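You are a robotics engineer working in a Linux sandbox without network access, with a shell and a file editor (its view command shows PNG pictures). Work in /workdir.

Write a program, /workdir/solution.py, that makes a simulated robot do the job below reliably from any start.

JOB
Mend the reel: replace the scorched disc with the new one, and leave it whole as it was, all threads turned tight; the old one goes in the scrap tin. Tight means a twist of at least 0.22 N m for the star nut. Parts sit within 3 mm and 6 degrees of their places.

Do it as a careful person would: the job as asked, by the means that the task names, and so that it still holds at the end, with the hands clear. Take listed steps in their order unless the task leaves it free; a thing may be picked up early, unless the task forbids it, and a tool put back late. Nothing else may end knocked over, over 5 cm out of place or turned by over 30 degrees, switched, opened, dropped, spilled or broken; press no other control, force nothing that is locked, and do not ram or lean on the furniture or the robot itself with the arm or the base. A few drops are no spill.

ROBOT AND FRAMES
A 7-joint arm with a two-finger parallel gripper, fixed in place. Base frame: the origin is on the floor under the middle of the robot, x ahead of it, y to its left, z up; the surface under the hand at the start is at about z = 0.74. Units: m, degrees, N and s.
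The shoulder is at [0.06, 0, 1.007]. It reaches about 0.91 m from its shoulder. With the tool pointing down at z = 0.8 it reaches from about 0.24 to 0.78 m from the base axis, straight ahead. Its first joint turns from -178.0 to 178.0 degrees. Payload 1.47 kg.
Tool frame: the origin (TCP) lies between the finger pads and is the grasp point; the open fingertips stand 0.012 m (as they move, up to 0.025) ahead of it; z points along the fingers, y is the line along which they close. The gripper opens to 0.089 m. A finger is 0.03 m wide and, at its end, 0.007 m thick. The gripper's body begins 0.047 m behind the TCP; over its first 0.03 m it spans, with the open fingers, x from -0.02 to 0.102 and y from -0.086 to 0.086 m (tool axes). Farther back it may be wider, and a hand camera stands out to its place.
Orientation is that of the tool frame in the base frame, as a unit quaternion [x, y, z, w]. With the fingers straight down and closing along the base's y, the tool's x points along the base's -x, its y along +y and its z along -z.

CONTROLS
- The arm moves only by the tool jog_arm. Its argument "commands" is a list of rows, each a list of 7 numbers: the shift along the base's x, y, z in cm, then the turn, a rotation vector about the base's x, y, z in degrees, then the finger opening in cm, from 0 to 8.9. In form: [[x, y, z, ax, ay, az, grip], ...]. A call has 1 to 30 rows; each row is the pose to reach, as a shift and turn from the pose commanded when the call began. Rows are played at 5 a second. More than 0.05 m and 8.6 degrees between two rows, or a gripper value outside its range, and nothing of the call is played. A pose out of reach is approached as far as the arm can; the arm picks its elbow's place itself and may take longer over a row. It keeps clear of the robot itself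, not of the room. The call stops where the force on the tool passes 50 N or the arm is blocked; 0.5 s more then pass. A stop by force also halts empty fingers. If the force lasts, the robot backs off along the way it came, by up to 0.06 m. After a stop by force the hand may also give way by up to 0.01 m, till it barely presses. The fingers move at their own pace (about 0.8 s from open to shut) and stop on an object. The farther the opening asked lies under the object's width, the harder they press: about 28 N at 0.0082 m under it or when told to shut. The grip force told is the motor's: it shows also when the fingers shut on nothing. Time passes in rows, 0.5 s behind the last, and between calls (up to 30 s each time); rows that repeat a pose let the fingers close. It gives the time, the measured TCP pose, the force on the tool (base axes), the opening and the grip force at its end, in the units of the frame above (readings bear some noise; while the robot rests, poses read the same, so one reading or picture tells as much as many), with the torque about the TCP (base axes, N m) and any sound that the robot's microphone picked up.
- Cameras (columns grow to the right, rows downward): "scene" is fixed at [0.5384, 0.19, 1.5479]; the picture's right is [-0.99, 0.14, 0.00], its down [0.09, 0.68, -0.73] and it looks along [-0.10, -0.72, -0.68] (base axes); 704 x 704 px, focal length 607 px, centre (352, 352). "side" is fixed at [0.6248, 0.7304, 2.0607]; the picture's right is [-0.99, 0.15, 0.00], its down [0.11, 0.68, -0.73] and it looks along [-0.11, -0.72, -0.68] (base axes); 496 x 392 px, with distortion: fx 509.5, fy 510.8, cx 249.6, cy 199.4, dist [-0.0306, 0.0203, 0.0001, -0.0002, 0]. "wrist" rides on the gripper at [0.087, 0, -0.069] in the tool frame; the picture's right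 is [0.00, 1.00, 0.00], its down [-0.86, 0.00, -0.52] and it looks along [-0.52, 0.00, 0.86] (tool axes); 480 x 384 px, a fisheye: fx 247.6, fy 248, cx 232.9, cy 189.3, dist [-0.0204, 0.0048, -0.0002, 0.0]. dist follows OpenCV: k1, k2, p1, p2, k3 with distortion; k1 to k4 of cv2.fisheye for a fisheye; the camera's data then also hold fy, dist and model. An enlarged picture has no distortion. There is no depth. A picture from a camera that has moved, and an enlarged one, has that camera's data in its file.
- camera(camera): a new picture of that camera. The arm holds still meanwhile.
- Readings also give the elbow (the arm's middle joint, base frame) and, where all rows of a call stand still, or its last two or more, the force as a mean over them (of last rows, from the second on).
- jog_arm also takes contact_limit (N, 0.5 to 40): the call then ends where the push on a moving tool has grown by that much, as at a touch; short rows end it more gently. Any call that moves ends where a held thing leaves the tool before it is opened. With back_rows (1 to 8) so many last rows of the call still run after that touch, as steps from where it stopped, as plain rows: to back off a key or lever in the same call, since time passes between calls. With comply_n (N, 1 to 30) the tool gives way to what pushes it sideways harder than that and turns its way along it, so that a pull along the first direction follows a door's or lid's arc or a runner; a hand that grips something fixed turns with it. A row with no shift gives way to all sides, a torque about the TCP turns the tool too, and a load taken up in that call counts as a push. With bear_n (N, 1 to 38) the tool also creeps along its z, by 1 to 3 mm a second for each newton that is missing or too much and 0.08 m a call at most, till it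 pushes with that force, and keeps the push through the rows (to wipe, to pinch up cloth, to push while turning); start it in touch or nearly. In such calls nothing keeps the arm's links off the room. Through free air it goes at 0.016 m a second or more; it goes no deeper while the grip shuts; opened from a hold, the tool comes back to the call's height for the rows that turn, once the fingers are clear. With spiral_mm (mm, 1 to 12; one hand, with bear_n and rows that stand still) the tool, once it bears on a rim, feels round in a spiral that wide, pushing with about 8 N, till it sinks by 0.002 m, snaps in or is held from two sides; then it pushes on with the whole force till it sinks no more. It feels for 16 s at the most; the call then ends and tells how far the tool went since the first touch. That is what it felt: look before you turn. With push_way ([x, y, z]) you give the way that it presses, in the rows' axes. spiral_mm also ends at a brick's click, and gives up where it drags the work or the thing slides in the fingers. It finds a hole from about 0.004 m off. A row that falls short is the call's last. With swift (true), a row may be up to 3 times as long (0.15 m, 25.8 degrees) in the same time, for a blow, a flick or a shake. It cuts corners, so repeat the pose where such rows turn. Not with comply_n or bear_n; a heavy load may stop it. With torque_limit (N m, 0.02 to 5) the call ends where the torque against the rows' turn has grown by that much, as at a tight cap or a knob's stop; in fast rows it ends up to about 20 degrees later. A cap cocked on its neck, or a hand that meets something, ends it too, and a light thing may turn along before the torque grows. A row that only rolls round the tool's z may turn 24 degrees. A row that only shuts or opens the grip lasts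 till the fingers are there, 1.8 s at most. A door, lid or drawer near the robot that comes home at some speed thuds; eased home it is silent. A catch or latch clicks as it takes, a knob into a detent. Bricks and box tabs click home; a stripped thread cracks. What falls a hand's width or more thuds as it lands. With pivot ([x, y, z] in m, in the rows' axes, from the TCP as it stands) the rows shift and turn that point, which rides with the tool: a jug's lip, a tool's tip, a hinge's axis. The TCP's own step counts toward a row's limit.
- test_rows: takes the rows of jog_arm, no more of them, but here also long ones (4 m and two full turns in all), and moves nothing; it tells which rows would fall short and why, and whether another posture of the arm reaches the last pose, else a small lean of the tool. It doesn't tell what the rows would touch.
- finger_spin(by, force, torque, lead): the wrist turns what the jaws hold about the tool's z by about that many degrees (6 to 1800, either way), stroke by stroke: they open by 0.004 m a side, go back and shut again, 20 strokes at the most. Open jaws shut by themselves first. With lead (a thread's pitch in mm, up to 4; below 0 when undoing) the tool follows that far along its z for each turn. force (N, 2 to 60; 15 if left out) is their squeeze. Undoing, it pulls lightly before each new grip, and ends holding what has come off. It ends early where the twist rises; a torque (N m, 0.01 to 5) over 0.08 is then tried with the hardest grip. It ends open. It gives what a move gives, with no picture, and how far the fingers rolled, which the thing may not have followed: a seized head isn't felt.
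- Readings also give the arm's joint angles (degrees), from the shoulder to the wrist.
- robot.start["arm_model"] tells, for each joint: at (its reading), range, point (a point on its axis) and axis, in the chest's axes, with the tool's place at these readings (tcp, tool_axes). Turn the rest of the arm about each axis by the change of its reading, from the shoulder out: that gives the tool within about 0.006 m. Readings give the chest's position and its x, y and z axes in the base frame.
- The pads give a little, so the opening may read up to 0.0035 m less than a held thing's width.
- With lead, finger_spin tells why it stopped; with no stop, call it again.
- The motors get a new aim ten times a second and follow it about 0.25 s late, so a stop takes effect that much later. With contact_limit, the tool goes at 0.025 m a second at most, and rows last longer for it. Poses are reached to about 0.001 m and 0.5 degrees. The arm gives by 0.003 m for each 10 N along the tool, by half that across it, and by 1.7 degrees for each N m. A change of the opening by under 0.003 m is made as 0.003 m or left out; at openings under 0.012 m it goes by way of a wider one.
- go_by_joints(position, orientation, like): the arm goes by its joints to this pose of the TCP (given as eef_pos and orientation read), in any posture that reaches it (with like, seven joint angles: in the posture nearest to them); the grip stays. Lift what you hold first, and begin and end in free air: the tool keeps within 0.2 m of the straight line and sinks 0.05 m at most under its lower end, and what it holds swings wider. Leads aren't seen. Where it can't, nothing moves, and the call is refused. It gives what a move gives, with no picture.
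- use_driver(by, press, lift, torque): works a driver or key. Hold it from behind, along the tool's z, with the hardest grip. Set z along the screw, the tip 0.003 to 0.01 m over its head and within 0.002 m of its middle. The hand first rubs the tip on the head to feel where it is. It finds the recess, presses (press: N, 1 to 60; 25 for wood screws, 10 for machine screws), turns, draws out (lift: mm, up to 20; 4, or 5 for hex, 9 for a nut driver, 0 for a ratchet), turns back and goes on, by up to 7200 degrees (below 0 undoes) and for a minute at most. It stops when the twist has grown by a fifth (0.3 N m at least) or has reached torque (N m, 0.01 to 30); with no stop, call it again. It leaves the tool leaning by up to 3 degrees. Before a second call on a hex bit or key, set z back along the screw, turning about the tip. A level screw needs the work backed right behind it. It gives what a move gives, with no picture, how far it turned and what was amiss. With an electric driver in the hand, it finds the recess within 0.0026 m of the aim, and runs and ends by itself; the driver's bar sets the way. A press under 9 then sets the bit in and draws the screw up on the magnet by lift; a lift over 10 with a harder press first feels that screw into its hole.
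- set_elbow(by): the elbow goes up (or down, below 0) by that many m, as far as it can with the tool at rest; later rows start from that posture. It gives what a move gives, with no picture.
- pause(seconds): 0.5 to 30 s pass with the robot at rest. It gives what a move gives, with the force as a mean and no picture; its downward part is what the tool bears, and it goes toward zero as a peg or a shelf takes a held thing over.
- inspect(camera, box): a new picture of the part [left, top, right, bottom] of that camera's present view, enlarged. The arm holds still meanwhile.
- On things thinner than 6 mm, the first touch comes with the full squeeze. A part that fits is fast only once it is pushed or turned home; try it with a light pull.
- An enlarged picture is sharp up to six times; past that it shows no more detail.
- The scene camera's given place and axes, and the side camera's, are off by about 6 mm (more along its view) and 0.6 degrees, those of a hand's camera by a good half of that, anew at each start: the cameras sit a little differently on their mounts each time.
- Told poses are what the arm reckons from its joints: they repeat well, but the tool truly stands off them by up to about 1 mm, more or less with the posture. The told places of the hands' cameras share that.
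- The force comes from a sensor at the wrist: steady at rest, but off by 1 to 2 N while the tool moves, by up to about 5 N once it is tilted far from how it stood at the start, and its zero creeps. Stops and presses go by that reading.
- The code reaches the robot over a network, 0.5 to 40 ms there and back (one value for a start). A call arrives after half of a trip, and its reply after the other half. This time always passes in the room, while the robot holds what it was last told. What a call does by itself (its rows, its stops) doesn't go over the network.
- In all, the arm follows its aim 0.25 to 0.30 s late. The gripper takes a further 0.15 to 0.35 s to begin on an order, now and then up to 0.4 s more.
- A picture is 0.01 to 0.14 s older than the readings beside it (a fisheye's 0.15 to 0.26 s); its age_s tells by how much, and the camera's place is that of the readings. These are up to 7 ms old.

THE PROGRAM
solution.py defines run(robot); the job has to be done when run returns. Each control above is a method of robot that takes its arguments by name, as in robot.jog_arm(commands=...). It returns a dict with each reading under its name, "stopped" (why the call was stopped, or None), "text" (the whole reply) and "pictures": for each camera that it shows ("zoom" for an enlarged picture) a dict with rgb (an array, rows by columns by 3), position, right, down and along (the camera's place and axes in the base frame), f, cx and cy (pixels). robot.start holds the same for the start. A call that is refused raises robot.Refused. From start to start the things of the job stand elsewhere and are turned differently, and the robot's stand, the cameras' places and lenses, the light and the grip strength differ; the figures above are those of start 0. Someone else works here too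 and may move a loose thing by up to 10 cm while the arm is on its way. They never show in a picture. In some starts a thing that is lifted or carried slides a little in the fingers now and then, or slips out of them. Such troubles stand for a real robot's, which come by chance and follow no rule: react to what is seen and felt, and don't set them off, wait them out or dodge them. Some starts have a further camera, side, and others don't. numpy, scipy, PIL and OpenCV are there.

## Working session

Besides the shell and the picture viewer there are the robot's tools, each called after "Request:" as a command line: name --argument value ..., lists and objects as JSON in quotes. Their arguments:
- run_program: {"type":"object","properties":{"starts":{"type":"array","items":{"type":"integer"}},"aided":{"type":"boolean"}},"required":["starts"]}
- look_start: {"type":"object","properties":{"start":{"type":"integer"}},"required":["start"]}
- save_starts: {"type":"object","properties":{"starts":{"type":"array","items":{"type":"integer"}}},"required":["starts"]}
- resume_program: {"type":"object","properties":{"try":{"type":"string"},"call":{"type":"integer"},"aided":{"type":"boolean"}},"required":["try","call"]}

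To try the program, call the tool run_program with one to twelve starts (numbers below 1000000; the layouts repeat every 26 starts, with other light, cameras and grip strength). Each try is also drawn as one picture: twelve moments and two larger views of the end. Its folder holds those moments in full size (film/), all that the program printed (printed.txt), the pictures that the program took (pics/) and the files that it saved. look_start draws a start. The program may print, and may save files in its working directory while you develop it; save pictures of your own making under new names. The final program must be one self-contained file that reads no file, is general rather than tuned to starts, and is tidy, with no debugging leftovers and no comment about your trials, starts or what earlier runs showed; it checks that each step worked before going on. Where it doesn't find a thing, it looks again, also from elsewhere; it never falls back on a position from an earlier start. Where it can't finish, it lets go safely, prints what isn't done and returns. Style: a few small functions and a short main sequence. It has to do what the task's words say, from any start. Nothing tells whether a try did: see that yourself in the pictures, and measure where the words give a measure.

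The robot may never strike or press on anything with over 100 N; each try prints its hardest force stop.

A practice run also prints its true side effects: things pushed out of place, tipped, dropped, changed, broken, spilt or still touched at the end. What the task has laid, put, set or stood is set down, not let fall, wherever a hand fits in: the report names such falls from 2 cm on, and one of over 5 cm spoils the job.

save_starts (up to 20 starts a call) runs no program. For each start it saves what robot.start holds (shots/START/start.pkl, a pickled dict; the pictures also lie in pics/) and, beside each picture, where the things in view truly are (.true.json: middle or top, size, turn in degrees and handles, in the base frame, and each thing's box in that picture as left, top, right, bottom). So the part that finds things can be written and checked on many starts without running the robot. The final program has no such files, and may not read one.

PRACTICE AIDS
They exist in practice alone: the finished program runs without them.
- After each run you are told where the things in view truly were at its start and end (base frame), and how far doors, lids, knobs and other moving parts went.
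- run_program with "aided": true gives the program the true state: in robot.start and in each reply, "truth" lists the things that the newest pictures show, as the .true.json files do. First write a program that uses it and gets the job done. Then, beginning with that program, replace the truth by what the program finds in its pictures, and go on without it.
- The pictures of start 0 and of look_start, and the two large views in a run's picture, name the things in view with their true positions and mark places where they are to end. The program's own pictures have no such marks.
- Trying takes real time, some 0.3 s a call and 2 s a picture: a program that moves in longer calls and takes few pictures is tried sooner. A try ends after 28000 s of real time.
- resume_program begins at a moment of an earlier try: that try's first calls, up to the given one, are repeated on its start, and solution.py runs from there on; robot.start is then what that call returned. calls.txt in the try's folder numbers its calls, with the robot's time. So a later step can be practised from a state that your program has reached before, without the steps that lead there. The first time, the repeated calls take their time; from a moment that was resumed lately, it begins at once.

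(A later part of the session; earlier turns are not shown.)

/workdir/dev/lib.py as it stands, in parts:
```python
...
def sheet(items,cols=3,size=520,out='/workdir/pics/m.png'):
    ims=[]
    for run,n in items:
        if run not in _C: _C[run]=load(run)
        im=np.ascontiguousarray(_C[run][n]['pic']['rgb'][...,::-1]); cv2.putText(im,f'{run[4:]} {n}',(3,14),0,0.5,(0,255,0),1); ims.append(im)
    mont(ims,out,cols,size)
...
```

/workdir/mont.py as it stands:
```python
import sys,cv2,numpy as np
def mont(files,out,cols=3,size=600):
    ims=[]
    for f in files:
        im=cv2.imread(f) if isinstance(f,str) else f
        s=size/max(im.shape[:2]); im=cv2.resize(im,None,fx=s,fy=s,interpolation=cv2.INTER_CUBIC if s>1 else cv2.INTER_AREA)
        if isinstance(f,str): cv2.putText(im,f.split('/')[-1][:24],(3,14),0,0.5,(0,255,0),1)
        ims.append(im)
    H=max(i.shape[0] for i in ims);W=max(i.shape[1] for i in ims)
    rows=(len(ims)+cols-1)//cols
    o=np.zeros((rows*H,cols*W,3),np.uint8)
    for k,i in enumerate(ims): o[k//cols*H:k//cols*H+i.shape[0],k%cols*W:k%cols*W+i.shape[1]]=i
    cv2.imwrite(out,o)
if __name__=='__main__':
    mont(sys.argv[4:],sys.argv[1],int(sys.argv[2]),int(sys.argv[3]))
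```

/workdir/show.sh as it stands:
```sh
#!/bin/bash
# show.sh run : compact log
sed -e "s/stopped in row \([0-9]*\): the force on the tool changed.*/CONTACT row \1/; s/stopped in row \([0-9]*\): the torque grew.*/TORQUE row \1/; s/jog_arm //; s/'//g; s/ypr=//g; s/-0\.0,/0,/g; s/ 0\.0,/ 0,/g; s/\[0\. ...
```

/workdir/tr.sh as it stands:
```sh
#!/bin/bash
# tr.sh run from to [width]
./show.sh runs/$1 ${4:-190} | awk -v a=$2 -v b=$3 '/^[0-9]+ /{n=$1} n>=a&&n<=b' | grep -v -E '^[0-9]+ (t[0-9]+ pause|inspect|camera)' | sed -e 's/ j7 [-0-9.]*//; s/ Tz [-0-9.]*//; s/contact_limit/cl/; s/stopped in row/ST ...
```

Request:
run_program --starts '[12,17,21,24,25,14,15,18]' --aided true

```text
start 12: the program ran to its end; ended at 601 s after 413 calls; force stops 0; side effects: none; picture: runs/021_start12/film.png
truly, at the start (base frame, m): new disc middle [0.524, -0.092, 0.745], turned -114.0 degrees; reel spool middle [0.66, 0.0, 0.802], turned -90.0 degrees; thrust collar middle [0.66, 0.0, 0.823], turned -90.0 degrees; spring pack middle [0.66, 0.0, 0.834], turned -90.0 degrees; star nut middle [0.66, 0.0, 0.849], turned -90.0 degrees; scrap top [0.648, -0.244, 0.744], turned -95.0 degrees; scrap tin middle [0.648, -0.244, 0.751], turned -95.0 degrees
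truly, at the end (base frame, m): new disc middle [0.66, 0.0, 0.786], turned -114.0 degrees; reel spool middle [0.66, 0.001, 0.802], turned -92.0 degrees; thrust collar middle [0.66, 0.0, 0.823], turned -90.0 degrees; spring pack middle [0.66, 0.0, 0.834], turned -90.0 degrees; star nut middle [0.66, 0.0, 0.849], turned -165.0 degrees; scorched disc middle [0.648, -0.243, 0.749], turned -170.0 degrees; scrap top [0.648, -0.244, 0.744], turned -95.0 degrees; leaflet middle [0.948, -0.094, 0.873], turned -101.0 degrees; scrap tin middle [0.648, -0.244, 0.751], turned -95.0 degrees
412 The reel is mended, and the scorched disc is in the scrap tin.

start 17: the program ran to its end; ended at 669 s after 429 calls; force stops 0; side effects: none; picture: runs/021_start17/film.png
truly, at the start (base frame, m): new disc middle [0.566, 0.079, 0.745], turned -19.0 degrees; reel spool middle [0.66, 0.3, 0.802], turned -90.0 degrees; thrust collar middle [0.66, 0.3, 0.823], turned -90.0 degrees; spring pack middle [0.66, 0.3, 0.834], turned -90.0 degrees; star nut middle [0.66, 0.3, 0.849], turned -90.0 degrees; scrap top [0.753, -0.039, 0.744], turned -108.0 degrees
truly, at the end (base frame, m): new disc middle [0.66, 0.301, 0.786], turned -18.0 degrees; reel spool middle [0.66, 0.3, 0.802], turned -90.0 degrees; thrust collar middle [0.661, 0.3, 0.823], turned -114.0 degrees; spring pack middle [0.66, 0.3, 0.834], turned 140.0 degrees; star nut middle [0.66, 0.3, 0.849], turned 39.0 degrees; scorched disc middle [0.754, -0.035, 0.749], turned -30.0 degrees; scrap top [0.753, -0.039, 0.744], turned -108.0 degrees; leaflet middle [0.964, 0.304, 0.873], turned -103.0 degrees; scrap tin middle [0.753, -0.039, 0.751], turned -108.0 degrees
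428 The reel is mended, and the scorched disc is in the scrap tin.

start 21: the program ran to its end; ended at 628 s after 419 calls; force stops 0; side effects: none; picture: runs/021_start21/film.png
truly, at the start (base frame, m): new disc middle [0.636, -0.056, 0.745], turned 125.0 degrees; reel spool middle [0.66, 0.25, 0.802], turned -90.0 degrees; thrust collar middle [0.66, 0.25, 0.823], turned -90.0 degrees; spring pack middle [0.66, 0.25, 0.834], turned -90.0 degrees; star nut middle [0.66, 0.25, 0.849], turned -90.0 degrees; scrap top [0.73, 0.064, 0.744], turned -94.0 degrees
truly, at the end (base frame, m): new disc middle [0.66, 0.25, 0.786], turned 125.0 degrees; reel spool middle [0.66, 0.25, 0.802], turned -90.0 degrees; thrust collar middle [0.66, 0.25, 0.823], turned -90.0 degrees; spring pack middle [0.66, 0.249, 0.834], turned 150.0 degrees; star nut middle [0.66, 0.25, 0.849], turned 38.0 degrees; scorched disc middle [0.73, 0.065, 0.749], turned -21.0 degrees; scrap top [0.73, 0.064, 0.744], turned -94.0 degrees; scrap tin middle [0.73, 0.064, 0.751], turned -94.0 degrees; leaflet middle [0.969, 0.119, 0.873], turned -99.0 degrees
418 The reel is mended, and the scorched disc is in the scrap tin.

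start 24: the program ran to its end; ended at 688 s after 443 calls; force stops 0; side effects: none; picture: runs/021_start24/film.png
truly, at the start (base frame, m): new disc middle [0.502, 0.146, 0.745], turned -125.0 degrees; reel spool middle [0.66, 0.35, 0.802], turned -90.0 degrees; thrust collar middle [0.66, 0.35, 0.823], turned -90.0 degrees; spring pack middle [0.66, 0.35, 0.834], turned -90.0 degrees; star nut middle [0.66, 0.35, 0.849], turned -90.0 degrees; scrap top [0.693, 0.143, 0.744], turned -56.0 degrees
truly, at the end (base frame, m): new disc middle [0.66, 0.35, 0.786], turned -124.0 degrees; reel spool middle [0.66, 0.351, 0.802], turned -89.0 degrees; thrust collar middle [0.66, 0.35, 0.823], turned -89.0 degrees; spring pack middle [0.66, 0.349, 0.834], turned -110.0 degrees; star nut middle [0.66, 0.35, 0.849], turned 44.0 degrees; scorched disc middle [0.691, 0.144, 0.749], turned 39.0 degrees; scrap top [0.693, 0.143, 0.744], turned -56.0 degrees; scrap tin middle [0.693, 0.143, 0.751], turned -56.0 degrees; leaflet middle [0.931, 0.352, 0.873], turned -87.0 degrees
442 The reel is mended, and the scorched disc is in the scrap tin.

start 25: the program ran to its end; ended at 787 s after 493 calls; force stops 0; side effects: none; picture: runs/021_start25/film.png
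truly, at the start (base frame, m): new disc middle [0.717, 0.143, 0.745], turned -22.0 degrees; reel spool middle [0.66, 0.3, 0.802], turned -90.0 degrees; thrust collar middle [0.66, 0.3, 0.823], turned -90.0 degrees; spring pack middle [0.66, 0.3, 0.834], turned -90.0 degrees; star nut middle [0.66, 0.3, 0.849], turned -90.0 degrees; scrap top [0.704, -0.048, 0.744], turned -80.0 degrees
truly, at the end (base frame, m): new disc middle [0.66, 0.3, 0.786], turned -102.0 degrees; reel spool middle [0.661, 0.3, 0.802], turned -90.0 degrees; thrust collar middle [0.66, 0.3, 0.823], turned -169.0 degrees; spring pack middle [0.66, 0.3, 0.834], turned 139.0 degrees; star nut middle [0.66, 0.3, 0.849], turned 44.0 degrees; scorched disc middle [0.704, -0.048, 0.749], turned -31.0 degrees; scrap top [0.704, -0.048, 0.744], turned -80.0 degrees; leaflet middle [0.945, 0.208, 0.873], turned -94.0 degrees; scrap tin middle [0.704, -0.048, 0.751], turned -80.0 degrees
310 the fingers missed the thrust collar; trying again
344 the fingers missed the thrust collar; trying again
492 The reel is mended, and the scorched disc is in the scrap tin.

start 14: the program ran to its end; ended at 629 s after 424 calls; force stops 0; side effects: none; picture: runs/021_start14/film.png
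truly, at the start (base frame, m): new disc middle [0.734, 0.102, 0.745], turned -82.0 degrees; reel spool middle [0.71, 0.25, 0.802], turned -90.0 degrees; thrust collar middle [0.71, 0.25, 0.823], turned -90.0 degrees; spring pack middle [0.71, 0.25, 0.834], turned -90.0 degrees; star nut middle [0.71, 0.25, 0.849], turned -90.0 degrees; scrap top [0.545, 0.121, 0.744], turned 119.0 degrees; scrap tin middle [0.545, 0.121, 0.751], turned 119.0 degrees
truly, at the end (base frame, m): new disc middle [0.71, 0.25, 0.786], turned -82.0 degrees; reel spool middle [0.709, 0.25, 0.802], turned -89.0 degrees; thrust collar middle [0.71, 0.25, 0.823], turned -89.0 degrees; spring pack middle [0.71, 0.25, 0.834], turned -90.0 degrees; star nut middle [0.71, 0.25, 0.849], turned 35.0 degrees; scorched disc middle [0.551, 0.123, 0.749], turned -120.0 degrees; scrap top [0.545, 0.121, 0.744], turned 119.0 degrees; scrap tin middle [0.545, 0.121, 0.751], turned 119.0 degrees; leaflet middle [0.948, 0.15, 0.873], turned -93.0 degrees
423 The reel is mended, and the scorched disc is in the scrap tin.

start 15: the program ran to its end; ended at 638 s after 436 calls; force stops 0; side effects: none; picture: runs/021_start15/film.png
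truly, at the start (base frame, m): new disc middle [0.663, 0.065, 0.745], turned 124.0 degrees; reel spool middle [0.66, 0.2, 0.802], turned -90.0 degrees; thrust collar middle [0.66, 0.2, 0.823], turned -90.0 degrees; spring pack middle [0.66, 0.2, 0.834], turned -90.0 degrees; star nut middle [0.66, 0.2, 0.849], turned -90.0 degrees; scrap top [0.722, -0.066, 0.744], turned -55.0 degrees
truly, at the end (base frame, m): new disc middle [0.66, 0.2, 0.786], turned 124.0 degrees; reel spool middle [0.66, 0.2, 0.802], turned -89.0 degrees; thrust collar middle [0.66, 0.2, 0.823], turned -89.0 degrees; spring pack middle [0.66, 0.2, 0.834], turned -90.0 degrees; star nut middle [0.66, 0.2, 0.849], turned 40.0 degrees; scorched disc middle [0.72, -0.067, 0.749], turned 20.0 degrees; scrap top [0.722, -0.066, 0.744], turned -55.0 degrees; leaflet middle [0.942, 0.304, 0.873], turned -99.0 degrees; scrap tin middle [0.722, -0.066, 0.751], turned -55.0 degrees
246 the new disc does not sit in its place; trying again
435 The reel is mended, and the scorched disc is in the scrap tin.

start 18: the program ran to its end; ended at 763 s after 500 calls; force stops 0; side effects: none; picture: runs/021_start18/film.png
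truly, at the start (base frame, m): new disc middle [0.65, -0.012, 0.745], turned 84.0 degrees; reel spool middle [0.66, 0.2, 0.802], turned -90.0 degrees; thrust collar middle [0.66, 0.2, 0.823], turned -90.0 degrees; spring pack middle [0.66, 0.2, 0.834], turned -90.0 degrees; star nut middle [0.66, 0.2, 0.849], turned -90.0 degrees; scrap top [0.715, -0.143, 0.744], turned -63.0 degrees
truly, at the end (base frame, m): new disc middle [0.66, 0.2, 0.786], turned 83.0 degrees; reel spool middle [0.661, 0.2, 0.802], turned -89.0 degrees; thrust collar middle [0.66, 0.2, 0.823], turned 151.0 degrees; spring pack middle [0.66, 0.2, 0.834], turned -89.0 degrees; star nut middle [0.66, 0.2, 0.849], turned 38.0 degrees; scorched disc middle [0.717, -0.142, 0.749], turned 1.0 degrees; scrap top [0.715, -0.143, 0.744], turned -63.0 degrees; leaflet middle [0.94, 0.27, 0.873], turned -74.0 degrees; scrap tin middle [0.715, -0.143, 0.751], turned -63.0 degrees
324 the fingers missed the thrust collar; trying again
358 the fingers missed the thrust collar; trying again
499 The reel is mended, and the scorched disc is in the scrap tin.
```

```bash
cd /workdir; ./tr.sh 021_start25 275 312 200; ./tr.sh 021_start15 228 262 200
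```

```text
   > resting (spool,[0.6608 0.3001 0.818 ],0.0250) -> (Pose([660.8 300.9 818. ] [0. 0. 0.] s=0.66),Pose([679.9 275.4 816. ] [0. 0. 0.] s=0.16))
   > close_look (spool,Pose([660.8 300.1 818. ] [91.2  0.   0. ] s=0.70)) -> Pose([660.3 299.4 816.9] [90.3  0.  -0. ] s=0.65)
   > shift_part (spool,fit) -> None
===== shift_part (.,.,thrust collar,fit)
277 t438 {rows: 1, last: [0, 0, 3.2, 0, 0, 0, 8.9]} p [660.9 299.7 904.8] yaw 91.1 F [0.1, -0.1, -0.4] o 0.0888  
278 t439 {rows: 5, last: [-14.01, -10.06, 0, 0, 0, 19.22, 8.9]} p [520.9 198.8 904.7] yaw 110.2 F [0.2, 0.1, -0.4] o 0.0888  
   > resting (thrust collar,[0.5208 0.1995 0.75  ],0.0900) -> (Pose([520.8 199.5 750. ] [0. 0. 0.] s=0.83),Pose([510.7 285.2 750. ] [0. 0. 0.] s=0.18))
281 t445 {cl: 10, rows: 3, last: [0, 0, -10.0, 0, 0, 0, 5.3]} p [520.8 199.8 804.8] yaw 110.4 F [0, 0, -0.3] o 0.0528  
   > resting (thrust collar,[0.5208 0.1995 0.75  ],0.0250) -> (Pose([519.9 200.3 750. ] [0. 0. 0.] s=0.72),Pose([545.1 222.2 750. ] [0. 0. 0.] s=0.07))
   > close_look (thrust collar,Pose([520.8 199.5 750. ] [0. 0. 0.] s=0.83)) -> Pose([521.  199.4 750. ] [0. 0. 0.] s=0.72)
284 t447 {rows: 3, last: [0, 0, 10.0, 0, 0, 0, 8.9]} p [520.3 199.  904.4] yaw 110.4 F [0, 0.1, -0.7] o 0.0888  
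285 t448 {rows: 3, last: [-0.06, 9.0, 1.0, 0, 0, -20.0, 8.9]} p [520.7 289.3 914.4] yaw 90.2 F [0.4, 0, 0.0] o 0.0888  
288 t450 {rows: 1, last: [0, 0, 0, 0, 0, 0, 8.9]} p [520.3 289.3 914.5] yaw 90.4 F [0.32, -0.24, -0.3] o 0.0888  
289 t452 {rows: 6, last: [-6.35, -2.68, 0, 0, 0, 45.0, 8.9]} p [457.  262.9 915.1] yaw 135.7 F [0.2, 0.1, -0.5] o 0.0888  
292 t454 {rows: 1, last: [0, 0, 0, 0, 0, 0, 8.9]} p [457.  262.8 915.1] yaw 135.5 F [0.22, -0.04, -0.38] o 0.0888  
293 t458 {rows: 17, last: [0.04, -6.36, 0, 0, 0, -135.0, 8.9]} p [457.3 198.9 914.9] yaw 0.3 F [0.1, -0.1, -0.4] o 0.0888  
294 t462 {rows: 17, last: [0.04, -6.36, 0, 0, 0, -135.0, 8.9]} p [457.7 134.8 915.1] yaw -134.7 F [0.1, 0, -0.3] o 0.0888  
297 t464 {rows: 1, last: [0, 0, 0, 0, 0, 0, 8.9]} p [457.8 134.9 915.2] yaw -134.5 F [0.19, 0, -0.24] o 0.0888  
298 t466 {rows: 6, last: [6.38, -2.59, 0, 0, 0, 45.0, 8.9]} p [521.7 109.6 915.5] yaw -89.8 F [0.1, 0.1, -0.5] o 0.0888  
   > side_looks (thrust collar,Pose([520.8 199.5 750. ] [0. 0. 0.] s=0.83)) -> Pose([521.2 199.5 751.1] [-149.    13.8    8.2] s=0.77)
301 t469 {rows: 1, last: [0, 0, 0, 0, 0, 0, 4.9]} p [521.4 109.8 915.4] yaw -89.8 F [0, -0.03, -0.42] o 0.0488  
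302 t475 {rows: 25, last: [-1.3, 9.0, -1.0, 25.05, 0, -178.25, 4.9]} p [508.7 199.5 905.1] yaw 90.4 F [0.3, -0.3, 0.1] o 0.0488  
303 t480 {cl: 10, rows: 3, last: [0, 0, -10.92, 0, 0, 0, 4.9]} p [508.2 199.9 795.8] yaw 90.3 F [0.3, -0.1, -0.2] o 0.0488  
304 t482 {cl: 4, rows: 7, last: [0.83, 0, -2.88, 0, 0, 0, 4.9]} p [515.8 198.8 770.6] yaw 90.3 F [0.4, -0.4, 0.3] o 0.0488 CONTACT row 7
305 t483 {rows: 1, last: [0, 0, 0.15, 0, 0, 0, 4.9]} p [515.5 199.7 771.5] yaw 90.3 F [0.4, -0.2, -0.6] o 0.0488  
306 t484 {rows: 1, last: [-0.72, -0.9, 2.37, 0, 0, 0, 4.9]} p [507.7 190.5 794.9] yaw 90.3 F [0.2, -0.3, -0.4] o 0.0488  
307 t486 {cl: 4, rows: 7, last: [0.83, 0, -2.88, 0, 0, 0, 4.9]} p [516.4 190.  770.4] yaw 90.3 F [-0.2, -0.6, 0.9] o 0.0488 CONTACT row 7
308 t487 {rows: 1, last: [0, 0, 0.15, 0, 0, 0, 4.9]} p [516.  191.2 771.5] yaw 90.3 F [0.2, -0.3, -0.3] o 0.0488  
309 t488 {rows: 2, last: [0, 0, 0, 0, 0, 0, 2.3]} p [516.1 189.9 771.5] yaw 90.3 F [0.05, -0.32, -0.18] o 0.0227  
310 t489 {rows: 1, last: [0, 0, 0, 0, 0, 0, 4.9]} p [516.  191.  771.3] yaw 90.3 F [0.14, -0.32, -0.27] o 0.0488  
      T thrust collar [0.528, 0.2, 0.745] yaw -90.0 tilt 0 [0.74, 0.75]
the fingers missed the thrust collar; trying again
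311 t491 {rows: 4, last: [0, 0, 13.33, 0, 0, 0, 8.9]} p [515.  191.  905.6] yaw 90.5 F [0.3, -0.2, -0.2] o 0.0888  
312 t492 {rows: 5, last: [0.54, 0.9, 0, -2.79, 15.84, 19.87, 8.9]} p [521.5 199.5 905. ] yaw 110.4 F [0.2, -0.1, -0.4] o 0.0888  
228 t340 {cl: 10, rows: 1, last: [0.01, 0.06, -0.71, 0, 0, 0, 6.0]} p [663.1  64.6 797.8] yaw 91.0 F [0.3, 0.2, 0.0] o 0.0601  
229 t341 {cl: 4, rows: 6, last: [0, 0, -3.0, 0, 0, 0, 6.0]} p [663.4  64.5 768.3] yaw 91.0 F [0.4, 0.2, 0.4] o 0.0601  
230 t343 {rows: 2, last: [0, 0, 0, 0, 0, 0, 3.4]} p [663.4  64.4 768.3] yaw 91.0 F [0.31, 0.22, 0.32] o 0.0433  
231 t345 {cl: 12, rows: 5, last: [0, 0, 2.0, 0, 0, 0, 3.4]} p [662.6  65.4 787.8] yaw 91.0 F [0.3, 0.1, 0.4] o 0.0433  
      T new disc [0.663, 0.066, 0.765] yaw 124.0 tilt 0 [0.76, 0.77]
232 t346 {rows: 3, last: [0, 0, 11.71, 0, 0, 0, 3.4]} p [662.5  65.6 905. ] yaw 91.0 F [0.5, 0.4, 0.0] o 0.0433  
      T new disc [0.662, 0.066, 0.882] yaw 124.0 tilt 0 [0.877, 0.887]
233 t348 {rows: 4, last: [-0.31, 13.52, 0, 0, 0, 0, 3.4]} p [660.2 200.3 904.8] yaw 90.9 F [0.8, 0.3, 0.1] o 0.0433  
      T new disc [0.66, 0.2, 0.882] yaw 124.0 tilt 0 [0.877, 0.887]
234 t349 {cl: 10, rows: 1, last: [0, 0, -1.21, 0, 0, 0, 3.4]} p [659.8 200.9 893.2] yaw 91.0 F [0.2, -0.1, 0.0] o 0.0433  
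      T new disc [0.66, 0.201, 0.87] yaw 124.0 tilt 0 [0.865, 0.875]
   > in_hand (new disc) -> Pose([ 0.5  0.1 18.7] [ 91.   -0.1 179.7] s=0.74)
237 t350 {rows: 1, last: [-0.01, -0.05, 0.08, 0, 0, 0, 3.4]} p [660.2 200.  893.6] yaw 91.0 F [0.5, 0.3, 0.2] o 0.0433  
      T new disc [0.66, 0.2, 0.871] yaw 124.0 tilt 0 [0.866, 0.876]
238 t355 {cl: 3, rows: 19, last: [0, 0, -9.19, 0, 0, 0, 3.4]} p [660.  200.4 808.9] yaw 91.0 F [-0.1, -0.1, 1.2] o 0.0433 CONTACT row 19
      T new disc [0.66, 0.2, 0.786] yaw 124.0 tilt 0 [0.781, 0.791]
   > lower (Pose([ 0.5  0.1 18.7] [ 91.   -0.1 179.7] s=0.74),0.7910) -> -0.0008
239 t356 {rows: 1, last: [0, 0, 0, 0, 0, 0, 6.0]} p [660.  200.4 808.8] yaw 91.0 F [0.25, 0.01, 0.48] o 0.0597  
240 t357 {rows: 3, last: [0, 0, 9.61, 0, 0, 0, 6.0]} p [659.8 200.3 904.9] yaw 91.0 F [0.4, 0.4, 0.2] o 0.0597  
241 t359 {rows: 1, last: [0.01, 0.05, 0, 0, 0, 0, 8.9]} p [659.7 200.3 904.9] yaw 91.0 F [0.7, 0.1, 0.2] o 0.0885  
   > resting (new disc,[0.6599 0.2007 0.791 ],0.0900) -> (Pose([659.9 201.8 791. ] [0. 0. 0.] s=0.74),Pose([738.8 216.  770. ] [0. 0. 0.] s=0.33))
244 t363 {cl: 10, rows: 2, last: [0, 0.11, -5.9, 0, 0, 0, 6.4]} p [659.9 202.2 846.5] yaw 91.0 F [0.6, 0.1, 0.6] o 0.0636  
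   > resting (new disc,[0.6599 0.2018 0.791 ],0.0250) -> (Pose([658.9 202.9 791. ] [0. 0. 0.] s=0.57),Pose([684.  179.9 782. ] [0. 0. 0.] s=0.08))
   > close_look (new disc,Pose([659.9 201.8 791. ] [0. 0. 0.] s=0.74)) -> Pose([659.6 198.7 787.9] [ 0.  0. -0.] s=0.52)
the new disc does not sit in its place; trying again
247 t365 {rows: 2, last: [-0.03, -0.31, 5.9, 0, 0, 0, 8.9]} p [659.7 198.1 905.3] yaw 90.9 F [0.5, 0, 0.4] o 0.0885  
   > resting (new disc,[0.6596 0.1987 0.7879],0.0900) -> (Pose([659.9 201.8 791. ] [0. 0. 0.] s=0.70),Pose([738.5 216.2 770. ] [0. 0. 0.] s=0.35))
250 t369 {cl: 10, rows: 2, last: [0.03, 0.31, -5.9, 0, 0, 0, 6.4]} p [660.  201.8 845.7] yaw 91.0 F [0.4, 0.3, 0.3] o 0.0636  
   > resting (new disc,[0.6599 0.2018 0.791 ],0.0250) -> (Pose([662.1 200.7 791. ] [0. 0. 0.] s=0.54),Pose([635.9 178.8 782. ] [0. 0. 0.] s=0.04))
   > close_look (new disc,Pose([659.9 201.8 791. ] [0. 0. 0.] s=0.70)) -> Pose([660.1 201.3 791.3] [-0. -0. -0.] s=0.54)
253 t372 {cl: 10, rows: 1, last: [0, -0.11, -0.68, 0, 0, 0, 6.0]} p [659.8 200.6 839.3] yaw 91.0 F [0.3, 0.1, 0.5] o 0.0597  
254 t374 {cl: 4, rows: 7, last: [0, 0, -3.0, 0, 0, 0, 6.0]} p [659.8 200.5 808.7] yaw 91.0 F [0.4, 0.3, 0.3] o 0.0597  
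255 t375 {rows: 2, last: [0, 0, 0, 0, 0, 0, 3.4]} p [659.8 200.5 808.9] yaw 91.0 F [0.46, 0.26, 0.5] o 0.0433  
256 t377 {cl: 12, rows: 5, last: [0, 0, 2.0, 0, 0, 0, 3.4]} p [659.7 200.3 828.8] yaw 91.0 F [0.3, 0.2, 0.5] o 0.0433  
      T new disc [0.66, 0.2, 0.806] yaw 124.0 tilt 0 [0.801, 0.811]
257 t378 {rows: 2, last: [0, 0, 6.37, 0, 0, 0, 3.4]} p [659.2 200.7 892.6] yaw 91.0 F [0.4, -0.4, -0.4] o 0.0433  
      T new disc [0.659, 0.201, 0.87] yaw 124.0 tilt 0 [0.864, 0.875]
   > in_hand (new disc) -> Pose([ 0.7 -0.  18.3] [ 91.    0.1 179.8] s=0.64)
260 t379 {rows: 1, last: [0, -0.07, 0.03, 0, 0, 0, 3.4]} p [659.8 199.9 892.7] yaw 91.0 F [0.4, 0.1, 0.1] o 0.0433  
      T new disc [0.66, 0.2, 0.87] yaw 124.0 tilt 0 [0.865, 0.875]
261 t384 {cl: 3, rows: 19, last: [0, 0, -9.14, 0, 0, 0, 3.4]} p [660.  199.9 808.7] yaw 91.0 F [0.2, 0.2, 0.8] o 0.0433 CONTACT row 19
      T new disc [0.66, 0.2, 0.786] yaw 124.0 tilt 0 [0.781, 0.791]
   > lower (Pose([ 0.7 -0.  18.3] [ 91.    0.1 179.8] s=0.64),0.7910) -> -0.0006
262 t385 {rows: 1, last: [0, 0, 0, 0, 0, 0, 6.0]} p [660.  199.9 808.6] yaw 91.0 F [0.38, 0.1, 0.3] o 0.0597  
```

```bash
cd /workdir; for s in 12 17; do echo == $s; grep -E 'star nut|twist|caught|torque_limit|bear_n' runs/021_start$s/trace.txt | tail -42 | grep -v -E 'resting|close_look' | cut -c1-170 | sed -e "s/jog_arm//" | tail -34; done
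```

```text
== 12
      T star nut [0.51, 0.008, 0.748] yaw -89.0 tilt 0 [0.74, 0.756]
   > shift_part (star nut,park) -> None
===== shift_part (.,.,star nut,screw_on)
      T star nut [0.66, 0.0, 0.873] yaw -120.0 tilt 0 [0.865, 0.881]
   > in_hand (star nut) -> Pose([-0.4  0.4 10.8] ypr=[ 119.5    0.  -179.8] s=0.91)
   > twist () -> -0.0075
      T star nut [0.66, 0.0, 0.857] yaw -120.0 tilt 0 [0.849, 0.865]
      T star nut [0.66, 0.0, 0.856] yaw 0.0 tilt 0 [0.848, 0.864]
   > nut_is_caught () -> True
346 t494  {'torque_limit': 0.15, 'rows': 17, 'last': [0.0, 0.0, -0.08, 0.0, -0.0, 119.99, 2.9]} p [660.1  -0.3 873. ] yaw -120.1 j7 112.2 F [-0.3, -2.3, -0.2] Tz 0
      T star nut [0.66, 0.0, 0.855] yaw 119.0 tilt 0 [0.847, 0.863]
350 t503  {'torque_limit': 0.15, 'rows': 16, 'last': [0.0, 0.0, -0.08, -0.0, 0.0, 120.0, 2.9]} p [660.   -0.2 872.9] yaw -120.2 j7 112.4 F [-1.0, -2.2, -0.1] Tz 0.
      T star nut [0.66, 0.0, 0.854] yaw -121.0 tilt 0 [0.846, 0.862]
354 t513  {'torque_limit': 0.15, 'rows': 17, 'last': [0.0, 0.0, -0.08, -0.0, -0.0, 120.0, 2.9]} p [660.1  -0.1 872.2] yaw -120.3 j7 112.4 F [-0.9, -1.9, -0.2] Tz 0
      T star nut [0.66, 0.0, 0.853] yaw -1.0 tilt 0 [0.845, 0.861]
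358 t522  {'torque_limit': 0.15, 'rows': 16, 'last': [0.0, 0.0, -0.08, -0.0, 0.0, 120.0, 2.9]} p [660.1  -0.2 871.5] yaw -120.1 j7 112.3 F [0.8, -2.1, -0.2] Tz 0.0
      T star nut [0.66, 0.0, 0.853] yaw 119.0 tilt 0 [0.845, 0.861]
362 t532  {'torque_limit': 0.15, 'rows': 17, 'last': [0.0, 0.0, -0.08, -0.0, -0.0, 120.0, 2.9]} p [660.1  -0.3 870.8] yaw -120.1 j7 112.3 F [-2.4, -2.1, 1.4] Tz 0.
      T star nut [0.66, 0.0, 0.852] yaw -121.0 tilt 0 [0.844, 0.86]
366 t542  {'torque_limit': 0.15, 'rows': 16, 'last': [0.0, 0.0, -0.08, -0.0, 0.0, 120.0, 2.9]} p [660.3   0.1 869.5] yaw -120.1 j7 112.2 F [-2.0, -0.5, 0.2] Tz -0.
      T star nut [0.66, 0.0, 0.851] yaw -2.0 tilt 0 [0.843, 0.859]
370 t552  {'torque_limit': 0.15, 'rows': 17, 'last': [0.0, 0.0, -0.08, -0.0, -0.0, 120.0, 2.9]} p [660.5   0.5 868.7] yaw -120.0 j7 112.3 F [0.5, 0.3, 0.1] Tz -0.0
      T star nut [0.66, 0.0, 0.85] yaw 119.0 tilt 0 [0.842, 0.858]
374 t561  {'torque_limit': 0.15, 'rows': 16, 'last': [0.0, 0.0, -0.08, -0.0, 0.0, 120.0, 2.9]} p [660.3   0.2 868.3] yaw -120.1 j7 112.3 F [-1.0, -2.2, 0.5] Tz 0.1
      T star nut [0.66, 0.0, 0.849] yaw -121.0 tilt 0 [0.841, 0.857]
378 t568  {'torque_limit': 0.15, 'rows': 17, 'last': [0.0, 0.0, -0.08, -0.0, -0.0, 120.0, 2.9]} p [660.    1.1 867.8] yaw 111.7 j7 -104.1 F [0.8, 0.7, 0.3] Tz -0.0
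      T star nut [0.66, 0.0, 0.849] yaw -130.0 tilt 0 [0.841, 0.857]
   > twist () -> 0.1850
   > twist () -> 0.1575
   > twist () -> 0.2700
   > twist () -> 0.3675
      T star nut [0.66, 0.0, 0.849] yaw -165.0 tilt 0 [0.841, 0.857]
   > shift_part (star nut,screw_on) -> None
== 17
===== shift_part (.,.,star nut,screw_on)
      T star nut [0.66, 0.3, 0.872] yaw 87.0 tilt 1 [0.864, 0.88]
   > in_hand (star nut) -> Pose([ 0.2  0.1 10.6] ypr=[ 119.4    0.6 -179.4] s=0.88)
   > twist () -> 0.0100
      T star nut [0.661, 0.301, 0.862] yaw 87.0 tilt 0 [0.854, 0.87]
350 t542  {'bear_n': 5, 'spiral_mm': 3, 'rows': 2, 'last': [0.0, 0.0, 0.0, 0.0, 0.0, 0.0, 2.9]} p [659.8 301.4 874.4] yaw 146.9 j7 -110.8 F [1.26, -0.69, 2.5] Tz 0
      T star nut [0.66, 0.3, 0.857] yaw 87.0 tilt 0 [0.849, 0.865]
      T star nut [0.66, 0.3, 0.856] yaw -153.0 tilt 0 [0.848, 0.864]
   > nut_is_caught () -> True
358 t558  {'torque_limit': 0.15, 'rows': 16, 'last': [0.0, 0.0, -0.08, -0.0, 0.0, 120.04, 2.9]} p [659.6 300.7 873. ] yaw -93.5 j7 114.5 F [0.5, -3.6, -0.8] Tz 0.0
      T star nut [0.66, 0.3, 0.855] yaw -34.0 tilt 0 [0.847, 0.863]
362 t568  {'torque_limit': 0.15, 'rows': 16, 'last': [0.0, 0.0, -0.08, -0.0, 0.0, 120.0, 2.9]} p [659.5 301.3 871.4] yaw -93.4 j7 114.5 F [1.0, -3.6, -1.0] Tz 0.03
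      T star nut [0.66, 0.3, 0.854] yaw 86.0 tilt 0 [0.846, 0.862]
366 t578  {'torque_limit': 0.15, 'rows': 16, 'last': [0.0, 0.0, -0.08, -0.0, 0.0, 120.0, 2.9]} p [659.3 301.  871.1] yaw -93.6 j7 114.8 F [0.3, -3.5, -1.1] Tz 0.04
      T star nut [0.66, 0.3, 0.853] yaw -154.0 tilt 0 [0.845, 0.861]
370 t587  {'torque_limit': 0.15, 'rows': 16, 'last': [0.0, 0.0, -0.08, -0.0, 0.0, 120.0, 2.9]} p [659.6 301.5 870.1] yaw -93.7 j7 114.8 F [1.0, -4.0, -0.9] Tz 0.05
      T star nut [0.66, 0.3, 0.853] yaw -34.0 tilt 0 [0.845, 0.861]
374 t596  {'torque_limit': 0.15, 'rows': 16, 'last': [0.0, 0.0, -0.08, -0.0, 0.0, 120.0, 2.9]} p [659.4 300.9 869.2] yaw -93.7 j7 114.7 F [1.7, -3.5, -0.9] Tz -0.0
      T star nut [0.66, 0.3, 0.852] yaw 86.0 tilt 0 [0.844, 0.86]
378 t606  {'torque_limit': 0.15, 'rows': 16, 'last': [0.0, 0.0, -0.08, -0.0, 0.0, 120.0, 2.9]} p [659.7 300.9 868.4] yaw -93.6 j7 114.6 F [0.5, -3.6, -0.3] Tz 0.04
      T star nut [0.66, 0.3, 0.851] yaw -154.0 tilt 0 [0.843, 0.859]
382 t615  {'torque_limit': 0.15, 'rows': 16, 'last': [0.0, 0.0, -0.08, -0.0, 0.0, 120.0, 2.9]} p [659.5 300.5 867. ] yaw -93.4 j7 114.5 F [-0.1, -4.1, -1.1] Tz 0.0
      T star nut [0.66, 0.3, 0.85] yaw -34.0 tilt 0 [0.842, 0.858]
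386 t624  {'torque_limit': 0.15, 'rows': 16, 'last': [0.0, 0.0, -0.08, -0.0, 0.0, 120.0, 2.9]} p [659.4 300.8 866.5] yaw -93.4 j7 114.5 F [-1.1, -4.4, -0.4] Tz 0.0
      T star nut [0.66, 0.3, 0.849] yaw 86.0 tilt 0 [0.841, 0.857]
390 t631  {'torque_limit': 0.15, 'rows': 16, 'last': [0.0, 0.0, -0.08, -0.0, 0.0, 120.0, 2.9]} p [659.6 301.3 867.3] yaw 132.6 j7 -96.6 F [0.5, -2.6, -0.8] Tz -0.1
      T star nut [0.66, 0.3, 0.849] yaw 72.0 tilt 0 [0.841, 0.857]
   > twist () -> 0.1350
   > twist () -> 0.1975
   > twist () -> 0.1725
   > twist () -> 0.2650
   > twist () -> 0.3050
      T star nut [0.66, 0.3, 0.849] yaw 39.0 tilt 0 [0.841, 0.857]
   > shift_part (star nut,screw_on) -> None
```

```bash
cd /workdir; grep -E '^24[2-6] ' runs/021_start15/trace.txt | cut -c1-100; python3 - <<'E'
exec(open('/workdir/dev/lib.py').read())
sheet([('021_start15',243),('021_start15',246),('021_start25',280),('021_start25',283),('021_start25',287),('021_start25',300)],3,420)
E
grep -h 'close_look' runs/021_*/trace.txt | sed -E 's/.*close_look \(([a-z ]*),Pose\(\[ *[-0-9.]+ +[-0-9.]+ +([0-9.]+).*s=([0-9.]+)\)\) .*s=([0-9.]+).*/\1,\2,\3,\4/' | awk -F, '{k=$1" z"int($2); n[k]++; if(!(k in a)||$3<a[k])a[k]=$3; if(!(k in b)||$4<b[k])b[k]=$4; s[k]+=$4} END{for(k in n) print k, n[k], "rough min",a[k],"close min",b[k],"mean",s[k]/n[k]}' | sort
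```

```text
242 t360 pause {'seconds': 0.5} p [659.7 200.3 904.9] yaw 91.0 j7 -72.4 F [0.43, 0.28, 0.28] Tz 0.0 
243 inspect {'camera': 'wrist', 'box': [97, 15, 366, 266]}
244 t363 jog_arm {'contact_limit': 10, 'rows': 2, 'last': [0.0, 0.11, -5.9, 0.0, 0.0, 0.0, 6.4]} p [
245 t364 pause {'seconds': 0.5} p [659.9 202.  846.4] yaw 91.0 j7 -72.1 F [0.31, 0.13, 0.15] Tz 0.0 
246 inspect {'camera': 'wrist', 'box': [135, 108, 327, 273]}
new disc z750 8 rough min 0.92 close min 0.91 mean 0.93
new disc z791 6 rough min 0.66 close min 0.52 mean 0.541667
new disc z797 4 rough min 0.65 close min 0.55 mean 0.5775
scorched disc z750 8 rough min 0.91 close min 0.87 mean 0.90375
scorched disc z791 7 rough min 0.59 close min 0.56 mean 0.617143
scorched disc z797 1 rough min 0.63 close min 0.66 mean 0.66
spool z784 16 rough min 0.94 close min 0.97 mean 0.978125
spool z818 14 rough min 0.64 close min 0.61 mean 0.657143
spool z824 2 rough min 0.71 close min 0.65 mean 0.67
spring pack z753 16 rough min 0.76 close min 0.78 mean 0.829375
spring pack z841 10 rough min 0.65 close min 0.60 mean 0.687
spring pack z847 6 rough min 0.65 close min 0.65 mean 0.708333
star nut z756 16 rough min 0.87 close min 0.71 mean 0.79875
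star nut z857 16 rough min 0.87 close min 0.83 mean 0.84875
thrust collar z750 20 rough min 0.70 close min 0.58 mean 0.8305
thrust collar z834 16 rough min 0.74 close min 0.66 mean 0.698125
```

View /workdir/pics/m.png

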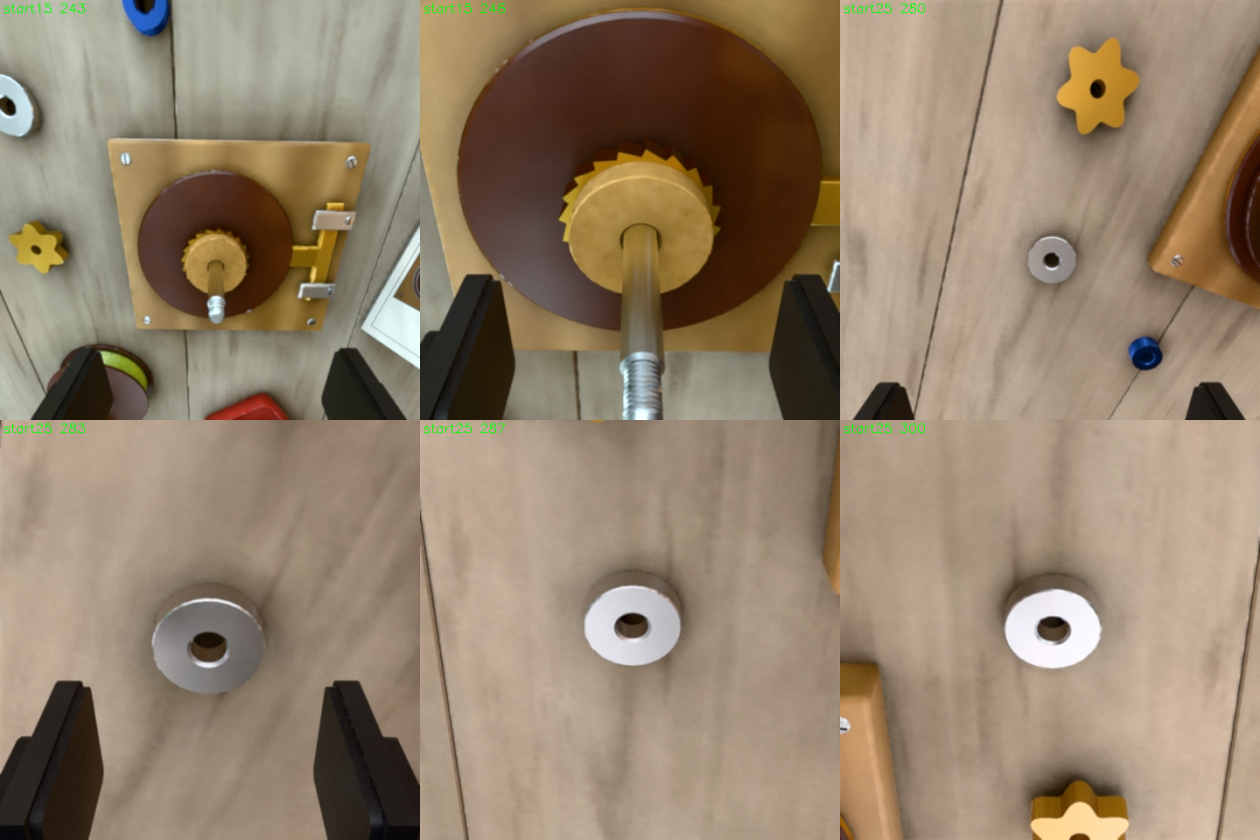

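```bash
cd /workdir; grep -h 'close_look' runs/02[01]_*/trace.txt | sed -E 's/.*close_look \(([a-z ]*),.*-> Pose\(\[ *[-0-9.]+ +[-0-9.]+ +([0-9.]+).*s=([0-9.]+).*/\1,\2/' | awk -F, '$2>786{a[$1]=a[$1]" "$2} END{for(k in a) print k, a[k]}'
```

```text
spring pack  841.5 819.5 819.5 819.5 819.5 819.5 819.5 819.5 819.5 842.4 841.5 840.8 841.5 842.4 841.5 841.5 841.5 841.5 841.5 840.6 841.5 842.5 840.6 842.4 841.5 841.5
new disc  789.7 789.5 787.9 791.3 789.5 789.7 789.5 791.1 789.5 791.1
thrust collar  827.9 827.9 827.9 827.9 827.9 827.9 827.9 827.9 828.1 827. 827.1 828.2 827. 826.9 825.6 826.9 827. 826.9 826.9 828.1 827. 826.9 826.9 826.8 825.5
scorched disc  791. 789.7 791. 789.5 789.6 789.6 789.5 789.5 791.1
star nut  856.9 857. 856.9 856.9 856.9 856.9 855.4 855.5 856.9 855.5 855.4 855.4 857. 856.9 855.4 855.5 855.4 857.
spool  816.9 818. 816. 816.9 817.9 815.8 815.9 816.9 817. 816.9 817. 818. 817. 816.9 815.8 816.9 816.9
```

```bash
cd /workdir; ls pics | head -50; ls runs | head -40
```

```text
a.png
b.png
lay.png
m.png
m0.png
m1.png
m2.png
sc.png
scene.png
side.png
w.png
003_start2
004_start2
005_start2
006_start2
007_start2
008_start2
009_start2
010_start2
011_start2
012_start2
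013_start0
013_start1
014_start1
015_start0
015_start3
015_start4
015_start5
015_start6
015_start7
015_start8
015_start9
016_start10
016_start11
016_start7
017_start12
017_start13
017_start14
017_start15
017_start16
017_start17
017_start18
017_start19
018_start1
018_start13
018_start19
018_start22
018_start23
018_start3
018_start4
018_start9
```

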